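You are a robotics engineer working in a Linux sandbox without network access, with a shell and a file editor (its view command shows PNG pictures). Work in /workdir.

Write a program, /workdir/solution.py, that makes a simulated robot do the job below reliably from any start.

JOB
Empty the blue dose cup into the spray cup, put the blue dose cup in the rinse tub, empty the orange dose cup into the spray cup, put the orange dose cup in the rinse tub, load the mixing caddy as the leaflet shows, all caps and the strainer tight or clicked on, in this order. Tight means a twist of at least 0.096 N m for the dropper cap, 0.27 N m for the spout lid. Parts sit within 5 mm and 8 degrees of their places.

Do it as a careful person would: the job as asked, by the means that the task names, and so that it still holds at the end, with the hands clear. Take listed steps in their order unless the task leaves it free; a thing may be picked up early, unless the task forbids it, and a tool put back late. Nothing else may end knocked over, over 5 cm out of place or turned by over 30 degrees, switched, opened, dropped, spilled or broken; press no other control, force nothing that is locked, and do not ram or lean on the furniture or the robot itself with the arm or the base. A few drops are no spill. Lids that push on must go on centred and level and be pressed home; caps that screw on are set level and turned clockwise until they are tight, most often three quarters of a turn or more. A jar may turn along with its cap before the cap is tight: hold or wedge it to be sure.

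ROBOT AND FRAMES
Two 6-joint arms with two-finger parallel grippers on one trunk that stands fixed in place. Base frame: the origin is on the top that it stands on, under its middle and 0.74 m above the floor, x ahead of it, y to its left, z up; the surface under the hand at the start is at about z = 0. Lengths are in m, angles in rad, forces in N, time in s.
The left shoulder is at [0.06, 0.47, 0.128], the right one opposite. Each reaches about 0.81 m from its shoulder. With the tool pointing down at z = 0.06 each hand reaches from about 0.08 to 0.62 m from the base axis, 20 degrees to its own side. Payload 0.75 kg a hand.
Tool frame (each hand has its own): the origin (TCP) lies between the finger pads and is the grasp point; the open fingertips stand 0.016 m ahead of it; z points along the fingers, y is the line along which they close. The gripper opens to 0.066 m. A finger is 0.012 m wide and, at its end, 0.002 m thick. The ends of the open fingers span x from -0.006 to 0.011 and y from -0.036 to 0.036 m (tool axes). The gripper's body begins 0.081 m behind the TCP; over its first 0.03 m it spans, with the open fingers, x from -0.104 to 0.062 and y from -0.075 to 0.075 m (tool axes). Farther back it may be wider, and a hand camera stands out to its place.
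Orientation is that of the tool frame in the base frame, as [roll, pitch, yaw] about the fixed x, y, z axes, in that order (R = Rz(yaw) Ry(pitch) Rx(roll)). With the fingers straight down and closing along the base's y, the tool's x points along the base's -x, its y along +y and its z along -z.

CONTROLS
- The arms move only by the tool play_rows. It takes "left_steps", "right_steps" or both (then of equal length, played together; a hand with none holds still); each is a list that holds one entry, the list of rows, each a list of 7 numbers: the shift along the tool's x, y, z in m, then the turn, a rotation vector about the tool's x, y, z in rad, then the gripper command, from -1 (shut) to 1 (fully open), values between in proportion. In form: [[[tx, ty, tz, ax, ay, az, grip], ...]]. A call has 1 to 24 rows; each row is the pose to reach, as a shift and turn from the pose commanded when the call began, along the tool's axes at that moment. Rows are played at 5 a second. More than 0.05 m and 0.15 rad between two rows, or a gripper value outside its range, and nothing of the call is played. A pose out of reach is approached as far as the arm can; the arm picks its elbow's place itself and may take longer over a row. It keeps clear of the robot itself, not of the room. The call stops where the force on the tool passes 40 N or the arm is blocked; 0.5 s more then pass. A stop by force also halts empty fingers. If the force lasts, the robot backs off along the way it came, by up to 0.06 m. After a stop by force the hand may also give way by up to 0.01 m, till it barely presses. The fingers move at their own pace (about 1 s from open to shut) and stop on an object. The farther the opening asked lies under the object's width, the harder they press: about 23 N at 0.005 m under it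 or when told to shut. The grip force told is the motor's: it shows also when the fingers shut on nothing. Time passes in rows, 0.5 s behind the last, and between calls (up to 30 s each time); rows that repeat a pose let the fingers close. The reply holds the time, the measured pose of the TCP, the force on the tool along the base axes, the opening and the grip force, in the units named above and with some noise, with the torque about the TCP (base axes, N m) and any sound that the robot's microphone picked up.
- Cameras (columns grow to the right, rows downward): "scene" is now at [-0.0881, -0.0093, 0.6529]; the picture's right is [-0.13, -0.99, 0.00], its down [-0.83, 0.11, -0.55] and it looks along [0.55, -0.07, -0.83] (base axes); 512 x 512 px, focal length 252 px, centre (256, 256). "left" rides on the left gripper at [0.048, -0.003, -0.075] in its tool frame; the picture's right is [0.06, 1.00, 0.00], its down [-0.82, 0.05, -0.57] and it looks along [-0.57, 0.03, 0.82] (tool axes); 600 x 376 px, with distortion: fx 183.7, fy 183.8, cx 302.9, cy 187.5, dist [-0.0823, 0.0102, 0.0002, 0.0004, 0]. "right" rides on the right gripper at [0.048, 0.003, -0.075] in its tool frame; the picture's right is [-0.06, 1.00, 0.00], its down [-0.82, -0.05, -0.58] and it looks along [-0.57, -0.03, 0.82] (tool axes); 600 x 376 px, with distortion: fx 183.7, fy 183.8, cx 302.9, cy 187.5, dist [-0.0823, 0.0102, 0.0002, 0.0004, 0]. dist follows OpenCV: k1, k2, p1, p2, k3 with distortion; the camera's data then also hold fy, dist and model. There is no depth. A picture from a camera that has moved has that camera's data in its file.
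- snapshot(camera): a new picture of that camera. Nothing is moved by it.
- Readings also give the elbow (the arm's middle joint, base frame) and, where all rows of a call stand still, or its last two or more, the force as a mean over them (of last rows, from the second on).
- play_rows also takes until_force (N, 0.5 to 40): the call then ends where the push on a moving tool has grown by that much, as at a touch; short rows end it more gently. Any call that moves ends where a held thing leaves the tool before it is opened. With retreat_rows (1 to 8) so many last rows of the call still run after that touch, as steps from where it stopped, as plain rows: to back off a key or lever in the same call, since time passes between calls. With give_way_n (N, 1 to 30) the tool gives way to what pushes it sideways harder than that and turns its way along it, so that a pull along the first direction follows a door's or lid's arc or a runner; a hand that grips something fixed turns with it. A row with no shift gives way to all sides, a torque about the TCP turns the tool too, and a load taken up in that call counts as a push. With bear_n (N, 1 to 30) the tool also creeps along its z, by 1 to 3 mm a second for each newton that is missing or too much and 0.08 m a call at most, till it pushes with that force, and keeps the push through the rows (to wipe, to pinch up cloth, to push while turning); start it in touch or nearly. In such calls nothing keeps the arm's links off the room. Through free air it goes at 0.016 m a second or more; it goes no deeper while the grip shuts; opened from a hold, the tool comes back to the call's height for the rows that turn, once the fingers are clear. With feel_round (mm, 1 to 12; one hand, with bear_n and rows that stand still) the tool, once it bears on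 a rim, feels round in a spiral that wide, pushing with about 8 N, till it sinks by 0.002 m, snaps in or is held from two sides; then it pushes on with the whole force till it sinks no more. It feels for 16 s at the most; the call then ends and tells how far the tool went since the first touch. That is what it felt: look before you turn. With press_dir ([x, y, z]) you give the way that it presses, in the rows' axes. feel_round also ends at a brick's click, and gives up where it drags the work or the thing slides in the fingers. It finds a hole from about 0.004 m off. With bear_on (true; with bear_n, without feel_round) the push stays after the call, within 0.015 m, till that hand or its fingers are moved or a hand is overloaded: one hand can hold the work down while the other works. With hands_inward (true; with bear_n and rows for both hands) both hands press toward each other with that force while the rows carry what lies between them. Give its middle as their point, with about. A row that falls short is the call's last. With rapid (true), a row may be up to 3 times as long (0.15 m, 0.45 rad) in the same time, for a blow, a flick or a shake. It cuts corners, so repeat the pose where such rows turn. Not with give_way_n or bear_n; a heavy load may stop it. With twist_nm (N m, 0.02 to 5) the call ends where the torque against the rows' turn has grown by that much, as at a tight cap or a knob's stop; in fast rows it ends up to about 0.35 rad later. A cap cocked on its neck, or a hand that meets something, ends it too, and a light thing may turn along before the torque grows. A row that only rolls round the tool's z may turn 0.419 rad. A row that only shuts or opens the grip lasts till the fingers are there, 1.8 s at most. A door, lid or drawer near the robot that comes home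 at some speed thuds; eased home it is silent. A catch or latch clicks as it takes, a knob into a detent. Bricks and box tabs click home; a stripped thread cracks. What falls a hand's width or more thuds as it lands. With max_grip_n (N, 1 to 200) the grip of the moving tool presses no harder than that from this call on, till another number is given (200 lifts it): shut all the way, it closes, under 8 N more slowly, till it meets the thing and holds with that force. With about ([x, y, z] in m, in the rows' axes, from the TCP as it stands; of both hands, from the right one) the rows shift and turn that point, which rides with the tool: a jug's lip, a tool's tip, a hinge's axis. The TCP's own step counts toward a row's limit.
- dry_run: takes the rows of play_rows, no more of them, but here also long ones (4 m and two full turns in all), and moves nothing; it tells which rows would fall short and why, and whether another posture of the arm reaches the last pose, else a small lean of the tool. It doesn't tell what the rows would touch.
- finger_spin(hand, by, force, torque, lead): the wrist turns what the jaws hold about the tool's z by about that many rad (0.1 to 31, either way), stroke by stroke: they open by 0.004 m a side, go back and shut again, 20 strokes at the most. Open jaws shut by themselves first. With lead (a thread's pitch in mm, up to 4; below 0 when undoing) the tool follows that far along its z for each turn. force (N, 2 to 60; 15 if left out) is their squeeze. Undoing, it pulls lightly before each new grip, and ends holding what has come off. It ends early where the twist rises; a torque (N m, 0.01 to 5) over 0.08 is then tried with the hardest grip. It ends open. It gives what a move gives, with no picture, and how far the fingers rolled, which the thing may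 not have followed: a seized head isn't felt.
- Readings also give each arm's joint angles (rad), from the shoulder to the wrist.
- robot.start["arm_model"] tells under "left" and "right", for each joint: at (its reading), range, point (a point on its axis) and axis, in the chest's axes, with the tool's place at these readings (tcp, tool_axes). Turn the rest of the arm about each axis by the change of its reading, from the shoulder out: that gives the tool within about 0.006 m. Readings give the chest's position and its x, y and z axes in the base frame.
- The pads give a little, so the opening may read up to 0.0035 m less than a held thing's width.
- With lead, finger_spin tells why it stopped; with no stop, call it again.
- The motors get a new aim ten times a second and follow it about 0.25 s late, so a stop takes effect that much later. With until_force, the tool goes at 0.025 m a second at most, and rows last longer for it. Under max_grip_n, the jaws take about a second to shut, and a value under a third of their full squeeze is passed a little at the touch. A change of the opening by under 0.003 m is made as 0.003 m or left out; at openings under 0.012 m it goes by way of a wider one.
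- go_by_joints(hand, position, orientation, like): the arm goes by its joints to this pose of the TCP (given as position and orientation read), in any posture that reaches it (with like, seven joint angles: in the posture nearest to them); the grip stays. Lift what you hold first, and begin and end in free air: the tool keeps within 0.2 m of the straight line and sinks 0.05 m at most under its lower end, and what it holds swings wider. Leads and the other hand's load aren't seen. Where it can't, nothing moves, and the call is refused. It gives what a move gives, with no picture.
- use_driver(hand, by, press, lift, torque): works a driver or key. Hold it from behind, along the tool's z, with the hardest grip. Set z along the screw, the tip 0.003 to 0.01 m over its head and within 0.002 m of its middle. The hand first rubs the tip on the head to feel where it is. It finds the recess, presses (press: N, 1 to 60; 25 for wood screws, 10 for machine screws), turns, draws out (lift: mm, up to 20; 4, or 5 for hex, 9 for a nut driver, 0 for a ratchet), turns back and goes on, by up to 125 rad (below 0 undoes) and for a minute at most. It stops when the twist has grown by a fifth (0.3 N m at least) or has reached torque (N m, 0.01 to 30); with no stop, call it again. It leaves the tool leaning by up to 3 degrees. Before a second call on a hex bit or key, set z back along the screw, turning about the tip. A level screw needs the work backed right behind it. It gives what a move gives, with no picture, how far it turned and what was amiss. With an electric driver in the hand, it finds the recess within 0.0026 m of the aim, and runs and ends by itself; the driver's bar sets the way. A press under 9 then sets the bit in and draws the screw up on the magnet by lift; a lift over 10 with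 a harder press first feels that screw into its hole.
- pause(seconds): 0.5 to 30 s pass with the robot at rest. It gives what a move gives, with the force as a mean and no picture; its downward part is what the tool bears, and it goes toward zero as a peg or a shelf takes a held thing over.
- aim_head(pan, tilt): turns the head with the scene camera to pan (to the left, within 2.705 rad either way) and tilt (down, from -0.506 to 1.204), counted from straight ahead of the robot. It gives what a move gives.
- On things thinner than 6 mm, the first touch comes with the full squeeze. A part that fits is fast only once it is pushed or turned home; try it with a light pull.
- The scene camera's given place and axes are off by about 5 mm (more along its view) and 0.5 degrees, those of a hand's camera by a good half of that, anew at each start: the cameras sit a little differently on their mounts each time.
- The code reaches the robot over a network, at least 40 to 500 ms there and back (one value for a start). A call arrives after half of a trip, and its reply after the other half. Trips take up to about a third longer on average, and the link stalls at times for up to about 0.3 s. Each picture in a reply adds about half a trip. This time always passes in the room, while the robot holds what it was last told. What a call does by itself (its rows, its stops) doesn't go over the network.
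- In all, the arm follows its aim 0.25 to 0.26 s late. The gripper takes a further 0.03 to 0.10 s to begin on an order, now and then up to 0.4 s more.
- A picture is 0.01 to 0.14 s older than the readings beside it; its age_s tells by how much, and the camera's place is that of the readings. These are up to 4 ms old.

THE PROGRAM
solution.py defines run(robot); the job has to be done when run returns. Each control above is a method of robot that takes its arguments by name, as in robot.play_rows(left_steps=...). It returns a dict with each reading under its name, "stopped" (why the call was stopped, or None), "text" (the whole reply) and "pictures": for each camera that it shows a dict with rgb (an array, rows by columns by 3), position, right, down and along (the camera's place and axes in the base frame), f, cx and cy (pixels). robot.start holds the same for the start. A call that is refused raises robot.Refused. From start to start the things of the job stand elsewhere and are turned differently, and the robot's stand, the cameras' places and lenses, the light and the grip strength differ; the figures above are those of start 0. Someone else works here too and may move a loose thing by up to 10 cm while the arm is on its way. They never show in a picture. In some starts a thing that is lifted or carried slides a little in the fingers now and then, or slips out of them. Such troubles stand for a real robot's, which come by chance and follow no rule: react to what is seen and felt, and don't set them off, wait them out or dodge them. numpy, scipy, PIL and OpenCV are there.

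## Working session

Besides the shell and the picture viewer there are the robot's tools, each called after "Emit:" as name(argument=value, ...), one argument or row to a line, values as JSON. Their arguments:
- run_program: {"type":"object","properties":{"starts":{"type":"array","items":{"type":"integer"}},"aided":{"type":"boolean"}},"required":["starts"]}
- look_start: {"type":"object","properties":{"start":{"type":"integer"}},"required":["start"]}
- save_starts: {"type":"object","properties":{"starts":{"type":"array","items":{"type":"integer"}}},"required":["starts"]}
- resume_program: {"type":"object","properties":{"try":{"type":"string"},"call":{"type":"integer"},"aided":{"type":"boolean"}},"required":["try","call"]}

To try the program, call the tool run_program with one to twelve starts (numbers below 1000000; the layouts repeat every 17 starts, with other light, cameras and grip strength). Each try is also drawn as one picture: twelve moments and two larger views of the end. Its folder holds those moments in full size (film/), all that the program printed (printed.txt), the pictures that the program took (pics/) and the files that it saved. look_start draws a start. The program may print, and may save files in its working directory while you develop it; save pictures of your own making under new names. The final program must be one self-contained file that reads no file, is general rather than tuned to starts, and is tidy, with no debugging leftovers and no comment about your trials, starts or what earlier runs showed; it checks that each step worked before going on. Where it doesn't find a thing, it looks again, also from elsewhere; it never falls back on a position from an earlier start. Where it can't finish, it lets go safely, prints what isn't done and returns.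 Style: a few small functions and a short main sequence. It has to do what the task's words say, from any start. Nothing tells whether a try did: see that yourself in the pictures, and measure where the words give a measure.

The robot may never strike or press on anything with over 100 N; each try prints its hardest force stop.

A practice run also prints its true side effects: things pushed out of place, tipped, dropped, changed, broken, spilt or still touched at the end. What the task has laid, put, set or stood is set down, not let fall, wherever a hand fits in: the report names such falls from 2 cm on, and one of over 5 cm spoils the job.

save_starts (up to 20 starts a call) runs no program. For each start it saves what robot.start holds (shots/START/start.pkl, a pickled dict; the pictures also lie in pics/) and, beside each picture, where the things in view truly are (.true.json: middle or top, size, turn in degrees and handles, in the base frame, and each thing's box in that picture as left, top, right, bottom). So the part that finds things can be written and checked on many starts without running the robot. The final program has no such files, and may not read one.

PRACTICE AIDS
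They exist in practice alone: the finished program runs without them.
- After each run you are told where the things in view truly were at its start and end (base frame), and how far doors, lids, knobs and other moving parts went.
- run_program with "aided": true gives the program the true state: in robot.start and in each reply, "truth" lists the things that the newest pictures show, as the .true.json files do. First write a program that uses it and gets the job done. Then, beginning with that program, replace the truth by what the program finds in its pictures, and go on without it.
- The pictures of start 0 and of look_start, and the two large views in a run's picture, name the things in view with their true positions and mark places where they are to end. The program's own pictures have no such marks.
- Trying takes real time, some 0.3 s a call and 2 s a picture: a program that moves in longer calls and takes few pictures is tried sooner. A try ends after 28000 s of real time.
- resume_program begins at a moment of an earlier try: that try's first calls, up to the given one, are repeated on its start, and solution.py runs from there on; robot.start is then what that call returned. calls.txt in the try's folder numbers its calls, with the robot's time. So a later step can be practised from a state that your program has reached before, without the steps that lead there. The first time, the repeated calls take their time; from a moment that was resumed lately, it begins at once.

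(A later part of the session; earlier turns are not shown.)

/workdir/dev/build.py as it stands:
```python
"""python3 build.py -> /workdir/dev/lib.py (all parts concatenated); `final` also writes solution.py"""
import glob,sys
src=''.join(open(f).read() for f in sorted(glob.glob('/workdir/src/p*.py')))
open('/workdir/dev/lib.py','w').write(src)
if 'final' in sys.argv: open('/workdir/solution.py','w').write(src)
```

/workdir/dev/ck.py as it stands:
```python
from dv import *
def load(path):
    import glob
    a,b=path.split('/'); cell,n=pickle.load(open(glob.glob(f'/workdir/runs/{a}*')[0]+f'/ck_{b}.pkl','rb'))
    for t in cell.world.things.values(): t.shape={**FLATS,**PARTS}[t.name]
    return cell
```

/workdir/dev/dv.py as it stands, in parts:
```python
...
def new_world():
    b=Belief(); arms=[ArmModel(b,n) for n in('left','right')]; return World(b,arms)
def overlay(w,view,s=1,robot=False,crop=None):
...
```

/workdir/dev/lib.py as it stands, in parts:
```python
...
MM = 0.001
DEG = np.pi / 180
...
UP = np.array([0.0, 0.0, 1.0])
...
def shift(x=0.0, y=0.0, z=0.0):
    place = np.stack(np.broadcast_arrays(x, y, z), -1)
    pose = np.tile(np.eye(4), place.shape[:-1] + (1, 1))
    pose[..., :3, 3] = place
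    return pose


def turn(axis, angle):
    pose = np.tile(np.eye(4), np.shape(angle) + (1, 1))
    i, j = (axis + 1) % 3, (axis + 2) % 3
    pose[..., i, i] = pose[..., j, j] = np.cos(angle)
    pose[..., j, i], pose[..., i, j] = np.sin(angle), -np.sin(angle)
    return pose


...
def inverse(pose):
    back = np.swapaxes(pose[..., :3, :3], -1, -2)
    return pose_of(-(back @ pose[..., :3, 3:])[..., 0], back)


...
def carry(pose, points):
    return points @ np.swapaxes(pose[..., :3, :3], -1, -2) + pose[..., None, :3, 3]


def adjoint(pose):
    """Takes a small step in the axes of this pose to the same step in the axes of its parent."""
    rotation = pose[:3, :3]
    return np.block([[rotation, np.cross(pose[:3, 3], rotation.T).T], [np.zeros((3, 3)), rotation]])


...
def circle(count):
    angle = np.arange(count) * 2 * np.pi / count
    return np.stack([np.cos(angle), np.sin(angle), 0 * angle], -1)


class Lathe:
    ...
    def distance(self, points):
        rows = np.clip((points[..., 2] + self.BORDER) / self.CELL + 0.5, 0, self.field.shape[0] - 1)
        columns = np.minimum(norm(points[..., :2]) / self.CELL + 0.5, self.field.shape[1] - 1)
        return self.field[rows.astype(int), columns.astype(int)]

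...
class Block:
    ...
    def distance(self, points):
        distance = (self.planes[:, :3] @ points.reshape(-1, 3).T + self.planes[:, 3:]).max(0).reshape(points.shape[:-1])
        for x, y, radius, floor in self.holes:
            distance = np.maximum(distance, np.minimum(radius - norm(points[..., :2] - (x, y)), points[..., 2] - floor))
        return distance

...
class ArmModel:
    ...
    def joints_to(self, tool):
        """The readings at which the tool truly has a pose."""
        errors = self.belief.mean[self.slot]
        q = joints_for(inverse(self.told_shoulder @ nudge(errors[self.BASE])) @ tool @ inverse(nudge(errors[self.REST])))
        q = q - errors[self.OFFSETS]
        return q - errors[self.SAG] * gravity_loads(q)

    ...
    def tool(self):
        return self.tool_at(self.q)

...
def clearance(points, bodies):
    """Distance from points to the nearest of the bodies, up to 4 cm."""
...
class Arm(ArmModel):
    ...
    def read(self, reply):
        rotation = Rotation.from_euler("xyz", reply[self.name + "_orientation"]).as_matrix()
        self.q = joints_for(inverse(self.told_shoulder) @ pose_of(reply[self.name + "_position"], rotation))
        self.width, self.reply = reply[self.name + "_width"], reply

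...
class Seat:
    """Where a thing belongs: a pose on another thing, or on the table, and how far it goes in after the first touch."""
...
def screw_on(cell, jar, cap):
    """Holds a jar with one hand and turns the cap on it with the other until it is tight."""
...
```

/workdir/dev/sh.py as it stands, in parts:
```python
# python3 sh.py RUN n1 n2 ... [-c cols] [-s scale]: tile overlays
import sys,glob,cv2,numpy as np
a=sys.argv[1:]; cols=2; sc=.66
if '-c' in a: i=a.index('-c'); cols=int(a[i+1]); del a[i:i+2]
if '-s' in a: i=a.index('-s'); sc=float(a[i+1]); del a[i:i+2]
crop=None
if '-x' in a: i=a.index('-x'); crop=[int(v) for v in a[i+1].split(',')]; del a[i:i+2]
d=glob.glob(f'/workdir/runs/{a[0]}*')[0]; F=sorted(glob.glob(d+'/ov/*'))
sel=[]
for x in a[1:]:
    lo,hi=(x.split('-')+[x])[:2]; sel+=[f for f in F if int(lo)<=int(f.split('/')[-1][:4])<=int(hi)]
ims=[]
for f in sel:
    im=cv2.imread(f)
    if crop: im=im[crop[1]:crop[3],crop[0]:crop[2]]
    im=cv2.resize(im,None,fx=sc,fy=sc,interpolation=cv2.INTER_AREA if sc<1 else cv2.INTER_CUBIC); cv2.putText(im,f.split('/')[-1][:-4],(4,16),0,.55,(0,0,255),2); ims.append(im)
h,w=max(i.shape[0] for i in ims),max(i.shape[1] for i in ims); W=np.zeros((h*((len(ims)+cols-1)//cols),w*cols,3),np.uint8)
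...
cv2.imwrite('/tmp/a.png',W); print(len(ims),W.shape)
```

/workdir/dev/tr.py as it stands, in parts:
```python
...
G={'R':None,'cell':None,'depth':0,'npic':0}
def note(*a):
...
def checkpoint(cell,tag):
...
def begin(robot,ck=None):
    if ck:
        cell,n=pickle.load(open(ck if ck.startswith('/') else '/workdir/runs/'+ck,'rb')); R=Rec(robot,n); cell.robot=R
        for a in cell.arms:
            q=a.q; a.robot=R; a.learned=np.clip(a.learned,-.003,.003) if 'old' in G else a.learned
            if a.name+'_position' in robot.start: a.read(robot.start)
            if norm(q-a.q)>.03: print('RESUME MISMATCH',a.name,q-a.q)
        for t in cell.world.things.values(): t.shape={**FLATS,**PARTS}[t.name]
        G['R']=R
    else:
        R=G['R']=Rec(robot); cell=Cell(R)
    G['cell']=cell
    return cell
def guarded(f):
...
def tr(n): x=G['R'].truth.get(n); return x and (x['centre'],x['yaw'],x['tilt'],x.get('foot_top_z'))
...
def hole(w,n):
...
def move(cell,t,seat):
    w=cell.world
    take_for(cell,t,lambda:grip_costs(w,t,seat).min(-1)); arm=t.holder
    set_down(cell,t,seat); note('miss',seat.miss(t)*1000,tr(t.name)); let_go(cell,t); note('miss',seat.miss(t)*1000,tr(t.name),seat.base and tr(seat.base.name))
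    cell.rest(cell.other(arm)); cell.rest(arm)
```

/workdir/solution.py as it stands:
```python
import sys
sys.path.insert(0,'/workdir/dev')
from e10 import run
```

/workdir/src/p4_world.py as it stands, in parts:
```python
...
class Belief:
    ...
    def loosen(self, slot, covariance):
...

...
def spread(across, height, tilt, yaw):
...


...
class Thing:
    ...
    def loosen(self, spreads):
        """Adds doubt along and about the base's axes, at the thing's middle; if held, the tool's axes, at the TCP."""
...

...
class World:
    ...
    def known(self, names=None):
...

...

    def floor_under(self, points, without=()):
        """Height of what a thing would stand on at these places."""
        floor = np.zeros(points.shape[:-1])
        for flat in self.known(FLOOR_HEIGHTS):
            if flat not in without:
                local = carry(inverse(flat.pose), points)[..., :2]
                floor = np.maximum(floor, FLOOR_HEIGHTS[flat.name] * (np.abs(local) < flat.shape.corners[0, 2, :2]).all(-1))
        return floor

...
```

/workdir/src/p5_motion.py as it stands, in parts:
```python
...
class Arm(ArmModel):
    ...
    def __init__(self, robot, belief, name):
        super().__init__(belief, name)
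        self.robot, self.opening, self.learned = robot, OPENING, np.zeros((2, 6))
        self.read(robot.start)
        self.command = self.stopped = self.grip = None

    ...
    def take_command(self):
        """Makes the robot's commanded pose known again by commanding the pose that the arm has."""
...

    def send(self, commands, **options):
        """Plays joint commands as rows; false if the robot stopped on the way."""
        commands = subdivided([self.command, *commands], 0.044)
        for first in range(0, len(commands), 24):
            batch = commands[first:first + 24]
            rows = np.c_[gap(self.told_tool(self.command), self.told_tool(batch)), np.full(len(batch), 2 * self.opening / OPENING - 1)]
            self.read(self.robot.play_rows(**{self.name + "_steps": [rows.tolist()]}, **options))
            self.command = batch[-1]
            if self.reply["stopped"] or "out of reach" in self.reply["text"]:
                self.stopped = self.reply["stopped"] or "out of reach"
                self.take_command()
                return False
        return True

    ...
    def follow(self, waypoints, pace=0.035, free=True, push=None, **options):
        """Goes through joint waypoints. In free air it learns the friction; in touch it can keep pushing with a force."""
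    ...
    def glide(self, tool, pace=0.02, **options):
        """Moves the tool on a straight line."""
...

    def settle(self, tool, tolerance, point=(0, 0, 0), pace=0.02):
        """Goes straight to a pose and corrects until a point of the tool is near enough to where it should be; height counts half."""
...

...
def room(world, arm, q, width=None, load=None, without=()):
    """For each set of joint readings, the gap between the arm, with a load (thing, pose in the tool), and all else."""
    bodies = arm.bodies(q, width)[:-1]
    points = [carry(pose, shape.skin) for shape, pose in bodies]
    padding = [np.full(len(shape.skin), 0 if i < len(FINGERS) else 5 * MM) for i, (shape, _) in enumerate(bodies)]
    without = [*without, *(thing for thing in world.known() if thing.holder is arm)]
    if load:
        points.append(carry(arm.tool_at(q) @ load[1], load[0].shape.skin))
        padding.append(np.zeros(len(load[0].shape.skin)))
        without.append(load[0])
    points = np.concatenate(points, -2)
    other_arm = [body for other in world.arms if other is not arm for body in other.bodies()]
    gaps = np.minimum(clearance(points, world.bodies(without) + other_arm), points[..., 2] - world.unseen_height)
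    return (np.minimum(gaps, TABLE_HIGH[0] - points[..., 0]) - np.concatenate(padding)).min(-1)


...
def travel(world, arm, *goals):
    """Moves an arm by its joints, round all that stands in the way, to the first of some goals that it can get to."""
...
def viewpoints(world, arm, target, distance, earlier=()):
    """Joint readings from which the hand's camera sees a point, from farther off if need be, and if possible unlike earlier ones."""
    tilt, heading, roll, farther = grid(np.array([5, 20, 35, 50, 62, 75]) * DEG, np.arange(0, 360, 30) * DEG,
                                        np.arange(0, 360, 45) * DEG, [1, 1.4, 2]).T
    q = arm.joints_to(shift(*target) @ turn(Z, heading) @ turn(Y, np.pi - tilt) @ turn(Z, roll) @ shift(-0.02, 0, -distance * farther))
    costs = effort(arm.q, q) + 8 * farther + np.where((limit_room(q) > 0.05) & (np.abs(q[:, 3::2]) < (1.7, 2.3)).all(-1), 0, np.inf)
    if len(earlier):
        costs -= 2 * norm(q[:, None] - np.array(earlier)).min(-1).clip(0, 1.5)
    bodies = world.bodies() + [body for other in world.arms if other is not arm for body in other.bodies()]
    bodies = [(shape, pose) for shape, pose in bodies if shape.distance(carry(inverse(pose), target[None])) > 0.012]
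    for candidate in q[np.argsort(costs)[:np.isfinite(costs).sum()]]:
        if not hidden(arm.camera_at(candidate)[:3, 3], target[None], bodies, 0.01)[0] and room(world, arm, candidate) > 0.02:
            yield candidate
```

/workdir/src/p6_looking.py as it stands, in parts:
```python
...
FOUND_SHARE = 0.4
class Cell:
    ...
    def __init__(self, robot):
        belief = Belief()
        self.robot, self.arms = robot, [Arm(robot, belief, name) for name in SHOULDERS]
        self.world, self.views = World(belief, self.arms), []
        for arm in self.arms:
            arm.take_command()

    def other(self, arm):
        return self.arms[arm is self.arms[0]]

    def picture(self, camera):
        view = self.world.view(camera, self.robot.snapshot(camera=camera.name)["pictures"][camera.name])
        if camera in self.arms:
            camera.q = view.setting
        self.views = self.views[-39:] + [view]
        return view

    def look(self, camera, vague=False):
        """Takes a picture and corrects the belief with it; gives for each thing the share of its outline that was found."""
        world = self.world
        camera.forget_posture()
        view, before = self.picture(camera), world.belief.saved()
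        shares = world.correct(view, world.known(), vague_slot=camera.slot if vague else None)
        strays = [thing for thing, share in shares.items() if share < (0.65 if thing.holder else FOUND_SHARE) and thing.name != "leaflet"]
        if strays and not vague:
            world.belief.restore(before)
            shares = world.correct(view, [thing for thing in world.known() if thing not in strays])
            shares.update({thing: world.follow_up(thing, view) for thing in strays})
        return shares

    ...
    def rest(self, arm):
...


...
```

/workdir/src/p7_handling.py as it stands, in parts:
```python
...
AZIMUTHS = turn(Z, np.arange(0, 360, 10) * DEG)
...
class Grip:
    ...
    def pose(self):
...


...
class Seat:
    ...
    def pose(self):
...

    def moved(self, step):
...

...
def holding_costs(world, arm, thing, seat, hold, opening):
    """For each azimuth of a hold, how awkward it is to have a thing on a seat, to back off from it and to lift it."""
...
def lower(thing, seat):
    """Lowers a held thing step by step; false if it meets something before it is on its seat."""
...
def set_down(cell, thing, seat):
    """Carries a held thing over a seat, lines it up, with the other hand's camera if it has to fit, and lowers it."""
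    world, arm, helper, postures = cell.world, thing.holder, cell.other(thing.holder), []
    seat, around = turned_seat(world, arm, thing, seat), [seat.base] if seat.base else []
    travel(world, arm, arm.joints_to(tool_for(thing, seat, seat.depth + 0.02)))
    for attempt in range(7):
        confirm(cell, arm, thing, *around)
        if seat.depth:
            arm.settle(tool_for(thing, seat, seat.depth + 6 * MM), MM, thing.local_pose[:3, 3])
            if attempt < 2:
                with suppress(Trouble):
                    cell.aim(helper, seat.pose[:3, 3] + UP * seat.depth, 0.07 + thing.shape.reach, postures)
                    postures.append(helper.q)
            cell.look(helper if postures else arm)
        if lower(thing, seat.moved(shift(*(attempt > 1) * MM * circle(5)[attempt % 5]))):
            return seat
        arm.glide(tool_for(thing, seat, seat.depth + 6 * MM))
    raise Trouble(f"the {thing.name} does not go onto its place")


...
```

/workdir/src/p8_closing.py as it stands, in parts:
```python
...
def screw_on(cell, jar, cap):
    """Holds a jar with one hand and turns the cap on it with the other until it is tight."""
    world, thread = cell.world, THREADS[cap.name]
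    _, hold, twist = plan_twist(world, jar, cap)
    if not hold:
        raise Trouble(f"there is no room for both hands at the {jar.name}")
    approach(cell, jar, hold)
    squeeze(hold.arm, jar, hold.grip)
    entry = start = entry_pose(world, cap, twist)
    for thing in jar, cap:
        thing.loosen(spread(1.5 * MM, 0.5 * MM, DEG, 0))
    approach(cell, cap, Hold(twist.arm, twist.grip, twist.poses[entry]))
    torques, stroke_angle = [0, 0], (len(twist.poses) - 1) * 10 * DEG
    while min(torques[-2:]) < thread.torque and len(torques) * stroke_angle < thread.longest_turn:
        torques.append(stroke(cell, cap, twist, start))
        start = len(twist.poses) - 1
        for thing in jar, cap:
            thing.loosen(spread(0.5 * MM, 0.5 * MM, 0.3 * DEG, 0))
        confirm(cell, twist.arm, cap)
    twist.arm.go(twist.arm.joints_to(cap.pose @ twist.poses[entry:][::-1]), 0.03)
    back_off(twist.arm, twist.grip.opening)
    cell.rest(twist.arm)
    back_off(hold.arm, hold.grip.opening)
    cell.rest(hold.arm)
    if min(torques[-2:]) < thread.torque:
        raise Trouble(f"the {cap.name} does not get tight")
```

Emit:
resume_program(
  try="025_start0",
  call=377,
  aided=true,
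)

```text
start 0: the program ran to its end; ended at 1176 s after 152 calls; force stops 0; side effects: none; picture: runs/026_start0/film.png
truly, at the start (base frame, m): blue dose cup middle [0.354, 0.075, 0.03], turned -21.0 degrees; spray cup middle [0.48, 0.043, 0.045], turned 119.0 degrees; rinse tub inside top [0.322, 0.349, 0.004], turned -71.0 degrees; orange dose cup middle [0.566, 0.284, 0.022], turned -128.0 degrees; mixing caddy middle [0.336, -0.1, 0.016], turned -90.0 degrees; reducer dropper middle [0.458, -0.338, 0.082], turned 135.0 degrees; gloss dropper middle [0.333, -0.378, 0.067], turned -90.0 degrees; paint dropper middle [0.266, -0.489, 0.049], turned -98.0 degrees; dropper cap middle [0.509, -0.433, 0.01], turned 20.0 degrees; dropper cap middle [0.245, -0.295, 0.018], turned 90.0 degrees; dropper cap middle [0.475, -0.137, 0.01], turned -108.0 degrees; spout lid middle [0.194, 0.203, 0.022], turned -176.0 degrees; paint strainer middle [0.234, -0.04, 0.007], turned -22.0 degrees; dust cap middle [0.565, 0.18, 0.014], turned -24.0 degrees; cup board middle [0.336, 0.15, 0.004], turned -90.0 degrees; polishing cloth middle [0.338, -0.624, 0.017], its own corners [[0.346, -0.633, 0.001], [0.391, -0.539, 0.001], [0.364, -0.552, 0.034], [0.264, -0.756, 0.001]], 26% lying open
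truly, at the end (base frame, m): blue dose cup middle [0.355, 0.359, 0.026], turned -98.0 degrees; spray cup middle [0.48, 0.042, 0.045], turned 119.0 degrees; rinse tub inside top [0.322, 0.349, 0.004], turned -71.0 degrees; orange dose cup middle [0.288, 0.336, 0.026], turned 16.0 degrees; mixing caddy middle [0.335, -0.101, 0.016], turned -90.0 degrees; reducer dropper middle [0.374, -0.021, 0.082], turned -178.0 degrees; gloss dropper middle [0.373, -0.106, 0.067], turned -56.0 degrees; paint dropper middle [0.373, -0.182, 0.057], turned -38.0 degrees; dropper cap middle [0.374, -0.021, 0.15], turned -118.0 degrees; dropper cap middle [0.373, -0.106, 0.12], turned -75.0 degrees; dropper cap middle [0.373, -0.182, 0.104], turned -94.0 degrees; spout lid middle [0.194, 0.203, 0.022], turned -176.0 degrees; paint strainer middle [0.234, -0.04, 0.007], turned -22.0 degrees; dust cap middle [0.565, 0.18, 0.014], turned -24.0 degrees; rinse tub middle [0.322, 0.349, 0.011], turned -71.0 degrees; bottle board middle [0.336, -0.34, 0.004], turned -90.0 degrees
Traceback (most recent call last):
  File "/workdir/dev/tr.py", line 90, in run
    try: f(robot)
         ~^^^^^^^
  File "/workdir/dev/e10.py", line 7, in run
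    screw_on(cell,w[j],w[c]); checkpoint(cell,j)
    ~~~~~~~~^^^^^^^^^^^^^^^^
  File "/workdir/dev/tr.py", line 41, in g
    try: r=f(*a,**k)
           ~^^^^^^^^
  File "/workdir/dev/lib.py", line 1642, in screw_on
    raise Trouble(f"there is no room for both hands at the {jar.name}")
lib.Trouble: there is no room for both hands at the paint

real 316 cpu 23 calls 529
```

```bash
cd /workdir/runs; grep -v "fingers\|settle" 026_start0/out.txt | cut -c1-210
```

```text
[ 377] take_for  blue cap function
[ 377]   pick  blue cap Hold
[ 377]     approach  blue cap Hold
[ 379]       look right dtool [ 0.1 -1.5  0.4] leaea:43
[ 381]       look right dtool [-0.2 -0.3  0. ] leaea:16
[ 385]     look right dtool [-0.3 -0.2 -0. ] leaea:12 bluue:87
[ 385] set_down  blue cap seat(gloss,[ 0.375 -0.104  0.116])
[ 387]   look right dtool [-0.6 -0.1  0.1] bluue:85
[ 393]   look left dtool [-0.8  0.8 -0.8] bluue:45
[ 393]   lower blue cap seat(gloss,[ 0.375 -0.104  0.116])
[ 399]    -> True
[ 399] miss [-1.2098 -0.2214 -0.6097] ([0.372, -0.108, 0.125], 104.0, 1, [0.115, 0.135])
[ 399] let_go  blue cap
[ 403]   look right dtool [ 0.1 -0.4  0.1] bluue:95(1.4,0.4)
[ 403] miss [ 0.0009  0.2295 -0.0945] ([0.373, -0.106, 0.125], 104.0, 0, [0.115, 0.134]) ([0.373, -0.106, 0.067], -57.0, 0, [0.008, 0.126])
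[ 406] CHECKPOINT gloss_set call 406
[ 406] screw_on  gloss blue cap
[ 406]   approach  gloss Hold
[ 409]     look left dtool [ 0.8 -1.  -1.3] botb:51 reded:50
[ 411]     look left dtool [ 0.7 -0.9 -0.9] cadc:47 botb:43 reded:45
[ 418]   approach  blue cap Hold
[ 420]     look right dtool [-0.   0.3 -0.4] bluue:100(1.1,0.1)
[ 423]     look right dtool [-0.9 -0.  -0.1] 
[ 434]   stroke 13 grip(h12,l20) torque 0.018 cap z 115.5 ([0.373, -0.105, 0.125], -15.0, 1, [0.115, 0.135]) ([0.373, -0.106, 0.069], -56.0, 1, [0.009, 0.128])
[ 435]   look right dtool [-0.9  0.1 -0.1] 
[ 443]   stroke 13 grip(h12,l20) torque 0.025 cap z 116.1 ([0.372, -0.105, 0.124], -135.0, 1, [0.114, 0.134]) ([0.372, -0.106, 0.069], -56.0, 1, [0.009, 0.128])
[ 444]   look right dtool [-0.4  0.1 -0.1] bluue:93(1.0,0.1)
[ 453]   stroke 13 grip(h12,l20) torque 0.037 cap z 115.7 ([0.372, -0.106, 0.124], 104.0, 1, [0.115, 0.134]) ([0.372, -0.106, 0.07], -56.0, 1, [0.011, 0.129])
[ 454]   look right dtool [-0.4  0.4  0. ] 
[ 462]   stroke 13 grip(h12,l20) torque 0.005 cap z 115.6 ([0.372, -0.105, 0.123], -15.0, 1, [0.113, 0.132]) ([0.372, -0.106, 0.069], -56.0, 1, [0.01, 0.129])
[ 463]   look right dtool [-0.5  0.3 -0.2] bluue:92(1.3,0.2)
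[ 472]   stroke 13 grip(h12,l20) torque 0.112 cap z 114.3 ([0.371, -0.107, 0.123], -75.0, 1, [0.113, 0.133]) ([0.372, -0.107, 0.07], -56.0, 1, [0.01, 0.129])
[ 473]   look right dtool [-0.4  0.4 -0.1] glog:100(2.0,1.0)
[ 481]   stroke 13 grip(h12,l20) torque 0.223 cap z 114.3 ([0.37, -0.11, 0.124], -76.0, 2, [0.114, 0.134]) ([0.371, -0.108, 0.071], -57.0, 2, [0.011, 0.131])
[ 482]   look right dtool [-0.3  0.7  0. ] cadc:52 glog:46(1.3,0.2) paip:51 bluue:89(3.3,0.6)
[ 490]   stroke 13 grip(h12,l20) torque 0.237 cap z 115.0 ([0.37, -0.109, 0.124], -76.0, 2, [0.114, 0.134]) ([0.371, -0.108, 0.071], -57.0, 2, [0.011, 0.131])
[ 491]   look right dtool [-0.4  0.3  0. ] cadc:58
[ 501] CHECKPOINT gloss call 501
[ 501] take_for  black cap function
[ 501]   pick  black cap Hold
[ 501]     approach  black cap Hold
[ 503]       look right dtool [-1.5 -1.5 -0.6] cadc:54 glog:76(2.7,0.7)
[ 505]       look right dtool [-0.3  0.   0.4] cadc:87(1.1,0.4)
[ 511]     look right dtool [-0.2 -0.1  0.2] black:88(1.1,0.2)
[ 511] set_down  black cap seat(paint,[ 0.378 -0.178  0.095])
[ 513]   look right dtool [-0.  -0.5 -0.4] paip:52 black:91
[ 517]   look left dtool [-0.6  0.8 -0.6] glog:52(1.2,0.6) black:75 bluue:64(3.4,0.3)
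[ 517]   lower black cap seat(paint,[ 0.378 -0.178  0.095])
[ 522]    -> True
[ 522] miss [ 0.2825  0.3244 -0.8454] ([0.374, -0.181, 0.104], -94.0, 1, [0.094, 0.114])
[ 522] let_go  black cap
[ 526]   look right dtool [-0.2 -0.7  0.3] glog:44 black:98(2.3,1.6) dusst:0
[ 526] miss [-1.7763  0.39   -1.8523] ([0.373, -0.182, 0.104], -94.0, 0, [0.094, 0.113]) ([0.373, -0.182, 0.057], -38.0, 0, [0.008, 0.105])
[ 529] CHECKPOINT paint_set call 529
[ 529] screw_on  paint black cap
[ 529]   TROUBLE there is no room for both hands at the paint
[ 529] Traceback (most recent call last):
  File "/workdir/dev/tr.py", line 90, in run
    try: f(robot)
         ~^^^^^^^
  File "/workdir/dev/e10.py", line 7, in run
    screw_on(cell,w[j],w[c]); checkpoint(cell,j)
    ~~~~~~~~^^^^^^^^^^^^^^^^
  File "/workdir/dev/tr.py", line 41, in g
    try: r=f(*a,**k)
           ~^^^^^^^^
  File "/workdir/dev/lib.py", line 1642, in screw_on
    raise Trouble(f"there is no room for both hands at the {jar.name}")
lib.Trouble: there is no room for both hands at the paint
```

```bash
cd /workdir/dev; cat > e10.py <<'E'
from tr import *
@guarded
def run(robot):
    cell=begin(robot,'026_start0/ck_paint_set.pkl'); w=cell.world
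    G['jar']='spray cup'; cup,lid=w['spray cup'],w['spout lid']
    move(cell,cup,hole(w,'spray cup')); checkpoint(cell,'cup')
    move(cell,lid,Seat(cup,shift(z=.082-.005),.005)); checkpoint(cell,'lid_set')
    screw_on(cell,cup,lid); checkpoint(cell,'lid')
E
```

```text
(no output)
```

Emit:
resume_program(
  try="026_start0",
  call=529,
  aided=true,
)

```text
start 0: the program ran to its end; ended at 1335 s after 83 calls; force stops 0; side effects: mx lid is still touched; picture: runs/027_start0/film.png
truly, at the start (base frame, m): blue dose cup middle [0.354, 0.075, 0.03], turned -21.0 degrees; spray cup middle [0.48, 0.043, 0.045], turned 119.0 degrees; rinse tub inside top [0.322, 0.349, 0.004], turned -71.0 degrees; orange dose cup middle [0.566, 0.284, 0.022], turned -128.0 degrees; mixing caddy middle [0.336, -0.1, 0.016], turned -90.0 degrees; reducer dropper middle [0.458, -0.338, 0.082], turned 135.0 degrees; gloss dropper middle [0.333, -0.378, 0.067], turned -90.0 degrees; paint dropper middle [0.266, -0.489, 0.049], turned -98.0 degrees; dropper cap middle [0.509, -0.433, 0.01], turned 20.0 degrees; dropper cap middle [0.245, -0.295, 0.018], turned 90.0 degrees; dropper cap middle [0.475, -0.137, 0.01], turned -108.0 degrees; spout lid middle [0.194, 0.203, 0.022], turned -176.0 degrees; paint strainer middle [0.234, -0.04, 0.007], turned -22.0 degrees; dust cap middle [0.565, 0.18, 0.014], turned -24.0 degrees; cup board middle [0.336, 0.15, 0.004], turned -90.0 degrees; polishing cloth middle [0.338, -0.624, 0.017], its own corners [[0.346, -0.633, 0.001], [0.391, -0.539, 0.001], [0.364, -0.552, 0.034], [0.264, -0.756, 0.001]], 26% lying open
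truly, at the end (base frame, m): blue dose cup middle [0.355, 0.359, 0.026], turned -98.0 degrees; spray cup middle [0.296, -0.098, 0.049], turned 113.0 degrees; rinse tub inside top [0.322, 0.349, 0.004], turned -71.0 degrees; orange dose cup middle [0.288, 0.336, 0.026], turned 16.0 degrees; mixing caddy middle [0.332, -0.1, 0.016], turned -91.0 degrees; reducer dropper middle [0.372, -0.02, 0.082], turned -178.0 degrees; gloss dropper middle [0.369, -0.104, 0.067], turned -59.0 degrees; paint dropper middle [0.371, -0.18, 0.057], turned -39.0 degrees; dropper cap middle [0.372, -0.02, 0.15], turned -119.0 degrees; dropper cap middle [0.369, -0.104, 0.12], turned -79.0 degrees; dropper cap middle [0.474, -0.139, 0.01], turned -109.0 degrees; spout lid middle [0.296, -0.099, 0.113], turned -90.0 degrees; paint strainer middle [0.234, -0.04, 0.007], turned -22.0 degrees; dust cap middle [0.565, 0.18, 0.014], turned -24.0 degrees; bottle board middle [0.336, -0.34, 0.004], turned -90.0 degrees; cup board middle [0.336, 0.15, 0.004], turned -90.0 degrees
RESUME MISMATCH left [ 0.066  -0.0402  0.0883 -0.0344 -0.0322  0.0296]
RESUME MISMATCH right [ 0.0567 -0.25    0.1912 -0.048   0.0376  0.2653]
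"/workdir/dev/tr.py", line 120, in move
    set_down(cell,t,seat); note('miss',seat.miss(t)*1000,tr(t.name)); let_go(cell,t); note('miss',seat.miss(t)*1000,tr(t.name),seat.base and tr(seat.base.name))
    ~~~~~~~~^^^^^^^^^^^^^
  File "/workdir/dev/tr.py", line 41, in g
    try: r=f(*a,**k)
           ~^^^^^^^^
  File "/workdir/dev/lib.py", line 1442, in set_down
    confirm(cell, arm, thing, *around)
    ~~~~~~~^^^^^^^^^^^^^^^^^^^^^^^^^^^
  File "/workdir/dev/lib.py", line 1386, in confirm
    raise Trouble(f"the {seen.name} is not where it was")
lib.Trouble: the spout lid is not where it was

real 122 cpu 16 calls 612
```

```bash
cd /workdir/runs; grep -v "fingers\|settle" 027_start0/out.txt | cut -c1-210
```

```text
[ 529] take_for  spray cup function
[ 529]   pick  spray cup Hold
[ 529]     approach  spray cup Hold
[ 531]       look left dtool [-0.1 -0.1  0.2] reded:42 cadc:96(2.9,0.3)
[ 538]       look left dtool [ 0.7 -0.8 -0. ] reded:78(2.8,0.2)
[ 547]     look left dtool [ 0.4 -0.9  0.6] glog:48 bluue:44 spray:59
[ 547] set_down  spray cup seat(caddy,[ 0.297 -0.096  0.008])
[ 550]   look left dtool [ 0.7 -0.5 -0.1] reded:57 glog:46 spray:77(1.8,1.2) paip:96(3.7,0.0) orage:0 black:2
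[ 557]   look right dtool [-0.5 -0.3 -0.2] glog:45 spray:80 orage:26 bluue:95(4.3,0.3) black:9
[ 557]   lower spray cup seat(caddy,[ 0.297 -0.096  0.008])
[ 566]    -> True
[ 566] miss [ 2.0384 -0.3226  1.2541] ([0.295, -0.099, 0.049], 111.0, 0, [0.008, 0.09])
[ 566] let_go  spray cup
[ 570]   look left dtool [ 0.8 -0.7 -0.2] leaea:43 glog:40 spray:85(1.2,0.6) orage:100(4.2,0.1) bluue:63(8.1,0.1) black:3
[ 570] miss [ 1.1307 -0.9751  0.7901] ([0.296, -0.1, 0.049], 111.0, 0, [0.008, 0.09]) ([0.332, -0.1, 0.016], -91.0, 0, [0.0, 0.032])
[ 573] CHECKPOINT cup call 573
[ 573] take_for  spout lid function
[ 573]   pick  spout lid Hold
[ 573]     approach  spout lid Hold
[ 576]       look left dtool [-1.2 -1.5  0.7] 
[ 583]       look left dtool [-1.   0.6  0.3] 
[ 592]     look left dtool [-1.2  0.4  0.3] spout:90
[ 592] set_down  spout lid seat(spray cup,[ 0.298 -0.097  0.086])
[ 595]   look left dtool [ 0.   0.1 -0.8] glog:47 spout:77 orage:84(4.3,0.1)
[ 603]   look right dtool [-0.3 -0.7 -0.2] glog:26 orage:93(3.5,0.3) bluue:36(1.6,0.1) spout:94(2.5,0.5) black:16
[ 603]   lower spout lid seat(spray cup,[ 0.298 -0.097  0.086])
[ 610]    -> False
[ 612]   look left dtool [ 0.1 -1.3  0.3] glog:48 spout:36 orage:56
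[ 612]   TROUBLE the spout lid is not where it was
[ 612] Traceback (most recent call last):
  File "/workdir/dev/tr.py", line 90, in run
    try: f(robot)
         ~^^^^^^^
  File "/workdir/dev/e10.py", line 7, in run
    move(cell,lid,Seat(cup,shift(z=.082-.005),.005)); checkpoint(cell,'lid_set')
    ~~~~^^^^^^^^^^^^^^^^^^^^^^^^^^^^^^^^^^^^^^^^^^^^
  File "/workdir/dev/tr.py", line 120, in move
    set_down(cell,t,seat); note('miss',seat.miss(t)*1000,tr(t.name)); let_go(cell,t); note('miss',seat.miss(t)*1000,tr(t.name),seat.base and tr(seat.base.name))
    ~~~~~~~~^^^^^^^^^^^^^
  File "/workdir/dev/tr.py", line 41, in g
    try: r=f(*a,**k)
           ~^^^^^^^^
  File "/workdir/dev/lib.py", line 1442, in set_down
    confirm(cell, arm, thing, *around)
    ~~~~~~~^^^^^^^^^^^^^^^^^^^^^^^^^^^
  File "/workdir/dev/lib.py", line 1386, in confirm
    raise Trouble(f"the {seen.name} is not where it was")
lib.Trouble: the spout lid is not where it was
```

```bash
cd /workdir/runs; wc -l 02[1567]_start0/calls.txt; tail -3 026_start0/calls.txt; sed -n '296p;377p;378p;500,503p;529,531p' 026_start0/calls.txt; echo; sed -n '296p;377p;378p;500,503p;529,531p' 027_start0/calls.txt; ls 027_start0 | head -20; head -5 027_start0/printed.txt; cd ../dev; python3 sh.py 027 595 603 612 570 -c 2 -s 0.6
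```

```text
  296 021_start0/calls.txt
  392 025_start0/calls.txt
  529 026_start0/calls.txt
  612 027_start0/calls.txt
 1829 total
527 1167.0 s play_rows
528 1171.9 s play_rows
529 1175.8 s play_rows
296 605.2 s play_rows
377 814.4 s play_rows
378 818.2 s play_rows
500 1106.1 s play_rows
501 1109.3 s play_rows
502 1114.8 s play_rows
503 1114.9 s snapshot
529 1175.8 s play_rows

296 605.2 s play_rows
377 814.4 s play_rows
378 818.2 s play_rows
500 1105.3 s play_rows
501 1108.5 s play_rows
502 1114.0 s play_rows
503 1114.1 s snapshot
529 1175.5 s play_rows
530 1181.2 s play_rows
531 1181.3 s snapshot
calls.txt
ck_cup.pkl
film
film.png
log.pkl
moves.pkl
out.txt
ov
pics
printed.txt
solution.py
RESUME MISMATCH left [ 0.066  -0.0402  0.0883 -0.0344 -0.0322  0.0296]
RESUME MISMATCH right [ 0.0567 -0.25    0.1912 -0.048   0.0376  0.2653]
"/workdir/dev/tr.py", line 120, in move
    set_down(cell,t,seat); note('miss',seat.miss(t)*1000,tr(t.name)); let_go(cell,t); note('miss',seat.miss(t)*1000,tr(t.name),seat.base and tr(seat.base.name))
    ~~~~~~~~^^^^^^^^^^^^^
4 (902, 1440, 3)
```

View /tmp/a.png

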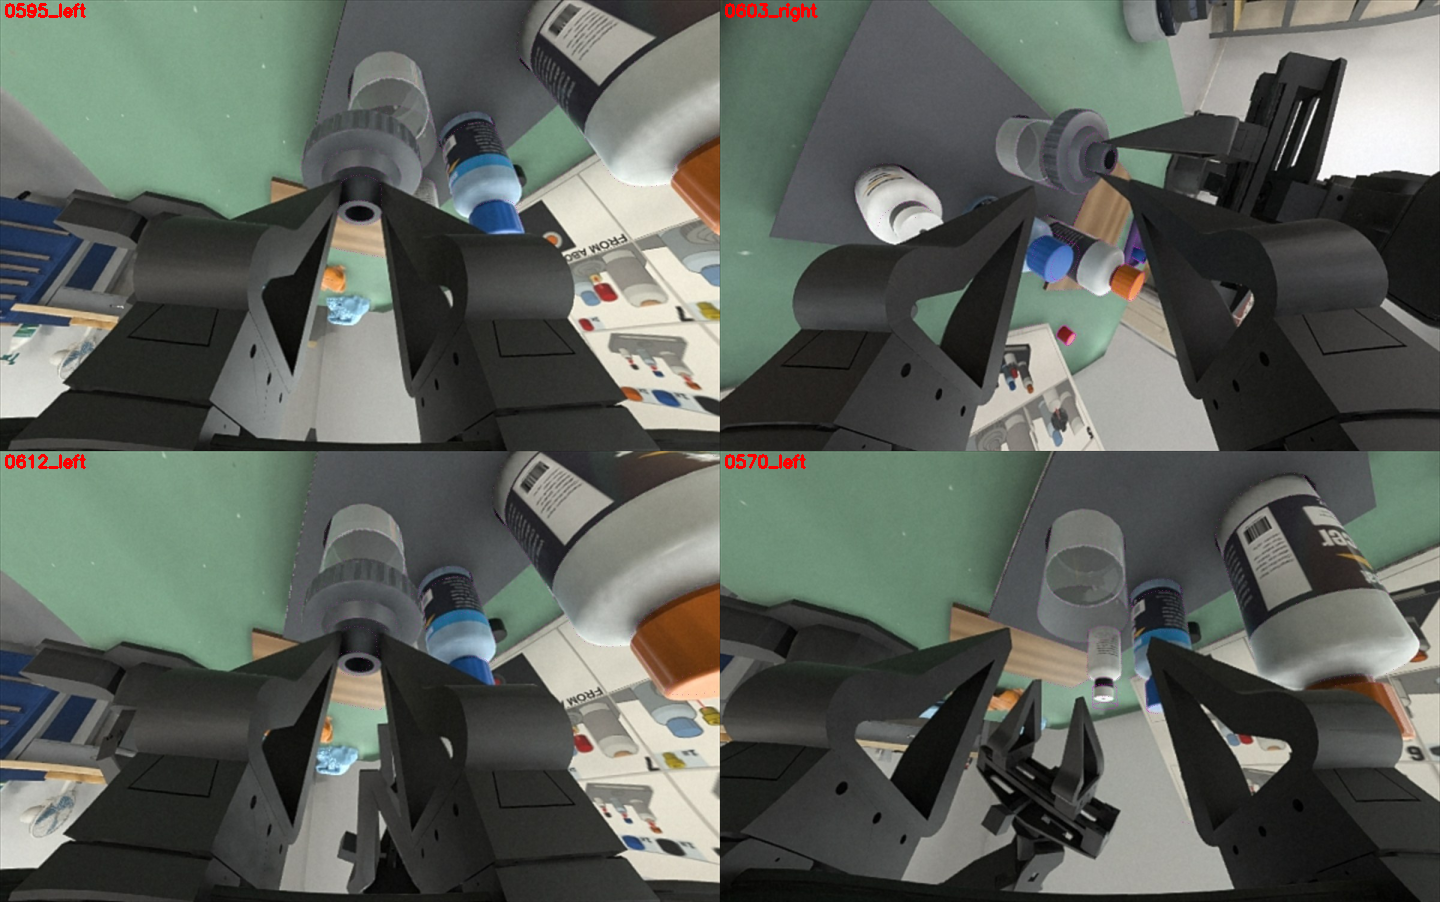

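```bash
cd /workdir/dev; python3 sh.py 027 595 612 -c 2 -s 2.2 -x 440,60,760,400; grep -A12 "lower spout" ../runs/027_start0/out.txt | cut -c1-150
```

```text
2 (748, 1408, 3)
[ 603]   lower spout lid seat(spray cup,[ 0.298 -0.097  0.086])
[ 609]     settle left calls 6 err [-0.6 -4.9 -0.7] [6. 1. 6.]
[ 610]    -> False
[ 612]   look left dtool [ 0.1 -1.3  0.3] glog:48 spout:36 orage:56
[ 612]   TROUBLE the spout lid is not where it was
[ 612] Traceback (most recent call last):
  File "/workdir/dev/tr.py", line 90, in run
    try: f(robot)
         ~^^^^^^^
  File "/workdir/dev/e10.py", line 7, in run
    move(cell,lid,Seat(cup,shift(z=.082-.005),.005)); checkpoint(cell,'lid_set')
    ~~~~^^^^^^^^^^^^^^^^^^^^^^^^^^^^^^^^^^^^^^^^^^^^
  File "/workdir/dev/tr.py", line 120, in move
```

View /tmp/a.png

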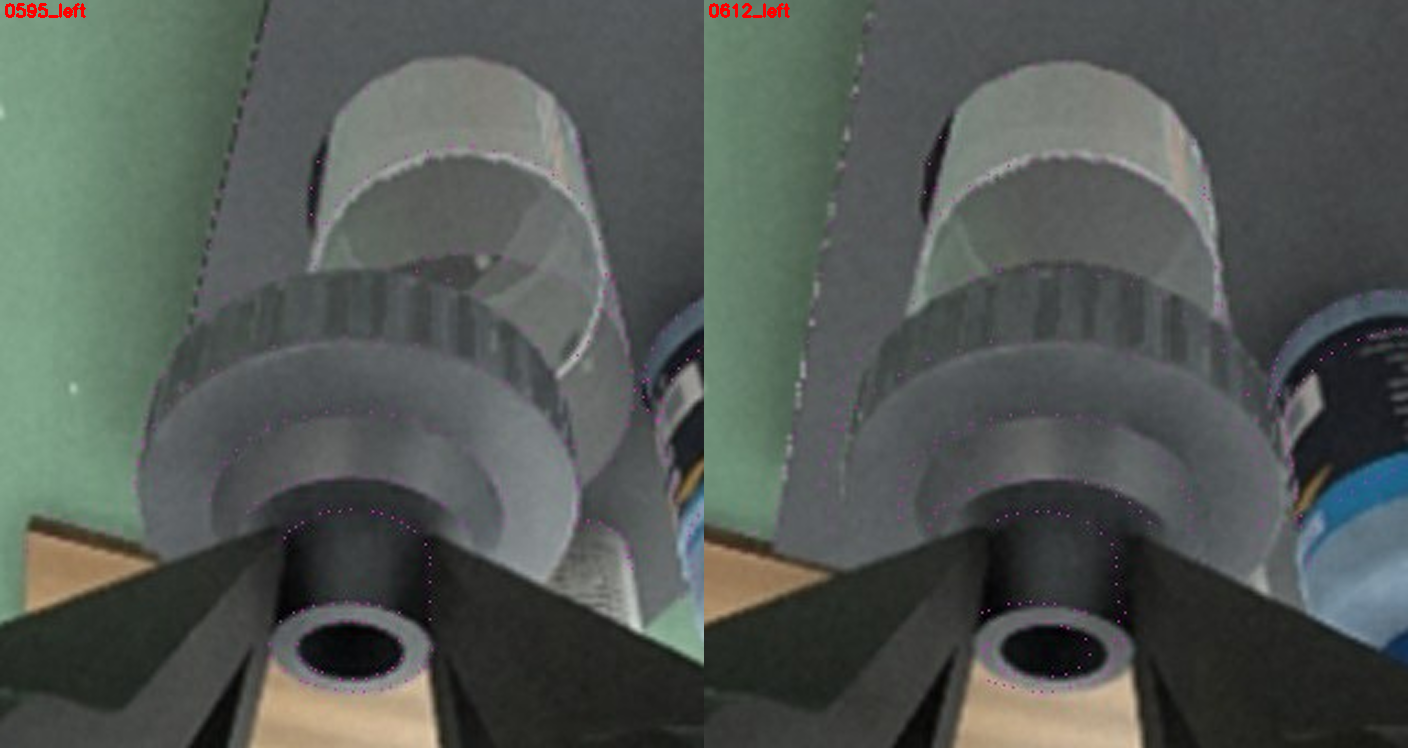

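```bash
cd /workdir/src; python3 - <<'E'
def sub(f,a,b):
    s=open(f).read(); assert a in s,(f,a); open(f,'w').write(s.replace(a,b))
sub('p6_looking.py','''        strays = [thing for thing, share in shares.items() if share < (0.65 if thing.holder else FOUND_SHARE) and thing.name != "leaflet"]''',
'''        strays = [thing for thing, share in shares.items()
                  if share < (0.7 if thing.holder is camera else FOUND_SHARE) and thing.name != "leaflet"]''')
sub('p6_looking.py','''        view = self.world.view(camera, self.robot.snapshot(camera=camera.name)["pictures"][camera.name])
        if camera in self.arms:
            camera.q = view.setting
''','''        reply = self.robot.snapshot(camera=camera.name)
        view = self.world.view(camera, reply["pictures"][camera.name])
        if camera in self.arms:
            camera.q = view.setting
''')
sub('p4_world.py','''    def floor_under(self''','''    def jostle(self, thing):
        """A thing that was touched may have shifted and tilted; if it is in the caddy, so may the caddy with all its load."""
        caddy, steps = self["caddy"], np.zeros((len(self.belief.mean), 6))
        for other in self.known():
            if not other.holder and (self.floor_under(np.array([other.middle, thing.middle])) == caddy.shape.height).all():
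                steps[other.slot[:6]] = adjoint(inverse(other.pose) @ caddy.pose) * spread(MM, 0, 0, 0.3 * DEG)
        self.belief.loosen(np.arange(len(steps)), steps @ steps.T)
        thing.loosen(spread(MM, 0.7 * MM, 0.7 * DEG, 0))

    def floor_under(self''')
sub('p8_closing.py','''    for thing in jar, cap:
        thing.loosen(spread(1.5 * MM, 0.5 * MM, DEG, 0))
''','''    world.jostle(jar)
    world.jostle(cap)
''')
sub('p8_closing.py','''        for thing in jar, cap:
            thing.loosen(spread(0.5 * MM, 0.5 * MM, 0.3 * DEG, 0))
''','''        world.jostle(jar)
        world.jostle(cap)
''')
sub('p7_handling.py','''        if lower(thing, seat.moved(shift(*(attempt > 1) * MM * circle(5)[attempt % 5]))):
            return seat
''','''        arrived = lower(thing, seat.moved(shift(*(attempt > 1) * MM * circle(5)[attempt % 5])))
        for base in around:
            world.jostle(base)
        if arrived:
            return seat
''')
E
cd ../dev; python3 build.py; python3 - <<'E'
import pickle
L=pickle.load(open('/workdir/runs/026_start0/log.pkl','rb'))
for n,k,r in L:
    if n=='snapshot': print(r.keys(), r['text'][:600]); break
for n,k,r in L:
    if n=='play_rows': print(r.keys(), r['text'][:1200]); break
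E
```

```text
dict_keys(['stopped', 'text', 'taken', 'truth']) taken
dict_keys(['stopped', 'text', 'clock', 'left_position', 'left_orientation', 'left_contact_force', 'left_ft_torque', 'left_width', 'left_finger_force', 'left_joint angles', 'left_elbow', 'right_position', 'right_orientation', 'right_contact_force', 'right_ft_torque', 'right_width', 'right_finger_force', 'right_joint angles', 'right_elbow', "right joints allow a turn about the tool's z of", 'chest position', 'chest axes', 'head pan, tilt', 'truth']) clock: 818.2
left_position: [0.2708, 0.4699, 0.3327]
left_orientation: [-3.14, 0.042, -3.136]
left_contact_force: [1.1, -0.1, -1.9]
left_ft_torque: [0.07, -0.18, 0.02]
left_width: 0.066
left_finger_force: 0.1
left_joint angles: [0.0, -0.452, 0.0, 1.653, 0.002, 1.899, 0.003]
left_elbow: [-0.017, 0.4698, 0.4241]
right_position: [0.2462, -0.3039, 0.0749]
right_orientation: [-3.129, -0.042, -2.478]
right_contact_force: [-2.7, -1.6, 0.1]
right_ft_torque: [-0.16, 0.13, -0.01]
right_width: 0.0451
right_finger_force: 0.1
right_joint angles: [0.735, -0.183, 0.0, 2.314, -0.01, 1.054, 0.075]
right_elbow: [0.0631, -0.467, 0.434]
right joints allow a turn about the tool's z of: [2.967, -3.142]
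chest position: [-0.0001, -0.0, 0.1279]
chest axes: [[1.0, 0.0, 0.0], [0.0, 1.0, 0.0], [0.0, 0.0, 1.0]]
head pan, tilt: [-0.129, 0.986]
```

```bash
cd /workdir/src; python3 - <<'E'
def sub(f,a,b):
    s=open(f).read(); assert a in s,(f,a); open(f,'w').write(s.replace(a,b))
sub('p6_looking.py','''        reply = self.robot.snapshot(camera=camera.name)
        view = self.world.view(camera, reply["pictures"][camera.name])
''','''        view = self.world.view(camera, self.robot.snapshot(camera=camera.name)["pictures"][camera.name])
''')
sub('p6_looking.py','''        for arm in self.arms:
            arm.take_command()

    def other(self, arm):
        return self.arms[arm is self.arms[0]]
''','''        for arm, partner in (self.arms, self.arms[::-1]):
            arm.partner = partner
            arm.take_command()
''')
sub('p5_motion.py','self.command = self.stopped = self.grip = None','self.partner = self.command = self.stopped = self.grip = None')
sub('p5_motion.py','''            self.command = batch[-1]
''','''            self.partner.read(self.reply)
            self.command = batch[-1]
''')
sub('p7_handling.py','cell.other(thing.holder)','thing.holder.partner')
sub('p5_motion.py','''    other_arm = [body for other in world.arms if other is not arm for body in other.bodies()]
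    gaps = np.minimum(clearance(points, world.bodies(without) + other_arm)''','''    gaps = np.minimum(clearance(points, world.bodies(without) + arm.partner.bodies())''')
sub('p5_motion.py','''    bodies = world.bodies() + [body for other in world.arms if other is not arm for body in other.bodies()]
    bodies = [(shape, pose) for shape, pose in bodies if shape.distance(carry(inverse(pose), target[None])) > 0.012]
''','''    bodies = [(shape, pose) for shape, pose in world.bodies() + arm.partner.bodies()
              if shape.distance(carry(inverse(pose), target[None])) > 0.012]
''')
sub('../dev/tr.py','cell.rest(cell.other(arm))','cell.rest(arm.partner)')
sub('../dev/tr.py','''        for t in cell.world.things.values(): t.shape''','''        for a,b in (cell.arms,cell.arms[::-1]): a.partner=b
        for t in cell.world.things.values(): t.shape''')
sub('../dev/tr.py',"print('RESUME MISMATCH',a.name,q-a.q)","print('RESUME MISMATCH',a.name,q-a.q); G['R']=R; a.take_command()")
sub('../dev/ck.py','''    return cell''','''    for a,b in (cell.arms,cell.arms[::-1]): a.partner=b
    return cell''')
sub('../dev/dv.py',"for n in('left','right')]; return","for n in('left','right')]; arms[0].partner,arms[1].partner=arms[::-1]; return")
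E
cd ../dev; python3 build.py; cat > e11.py <<'E'
from tr import *
def press(cell,part):
    w=cell.world; top=part.pose@shift(z=part.shape.height)
    best=(np.inf,)
    for arm in cell.arms:
        for lean in(0,10,-10,20,-20):
            hold=shift(z=part.shape.height)@turn(Y,np.pi+lean*DEG)@shift(-.0035,0,-.016)
            c=holding_costs(w,arm,part,Seat(None,part.pose),hold,0)+abs(lean)/10
            if c.min()<best[0]: best=c.min(),arm,AZIMUTHS[c.argmin()]@hold,lean
    _,arm,hold,lean=best; note('press',arm.name,lean)
    arm.opening=0; travel(w,arm,arm.joints_to(shift(z=.03)@part.pose@hold)); cell.look(arm)
    arm.settle(shift(z=.003)@part.pose@hold,.001); cell.look(arm); T=part.pose@hold
    def st(tag):
        cell.picture(w.head); note(tag,(1000*(arm.tool[:3,3]-T[:3,3])).round(1),arm.reply[arm.name+'_contact_force'],tr(part.name),tr('spout lid'))
    arm.glide(shift(z=-.002)@T,.004,free=False); st('touch')
    for F in(4,8,12,16,20,24,28,32):
        ok=arm.follow([arm.joints_to(shift(z=arm.tool[2,3]-T[2,3]-.002)@T)],.004,push=-UP*F); st(f'F{F}')
        if not ok: break
    arm.glide(shift(z=.03)@T,.01); part.loosen(spread(.001,.004,.01,0)); cell.look(arm); note('rel',(inverse(w['spout lid'].pose)@part.pose)[:3,3]*1000); cell.rest(arm)
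@guarded
def run(robot):
    G['old']=1
    cell=begin(robot,'008_start0/ck_survey.pkl'); w=cell.world
    G['jar']='spray cup'; cup,lid=w['spray cup'],w['spout lid']
    move(cell,cup,hole(w,'spray cup')); checkpoint(cell,'cup')
    move(cell,lid,Seat(cup,shift(z=.082-.005),.005)); checkpoint(cell,'lid_set')
    screw_on(cell,cup,lid); checkpoint(cell,'lid')
    move(cell,w['strainer'],Seat(lid,shift(z=.034-.007),.007)); checkpoint(cell,'strainer_set')
    press(cell,w['strainer']); checkpoint(cell,'strainer')
    move(cell,w['dust cap'],Seat(lid,shift(z=.029),.014)); checkpoint(cell,'dust_set')
    press(cell,w['dust cap']); checkpoint(cell,'dust')
E
sed -i 's/from [a-z][0-9]* import run/from e11 import run/' ../solution.py
```

```text
(no output)
```

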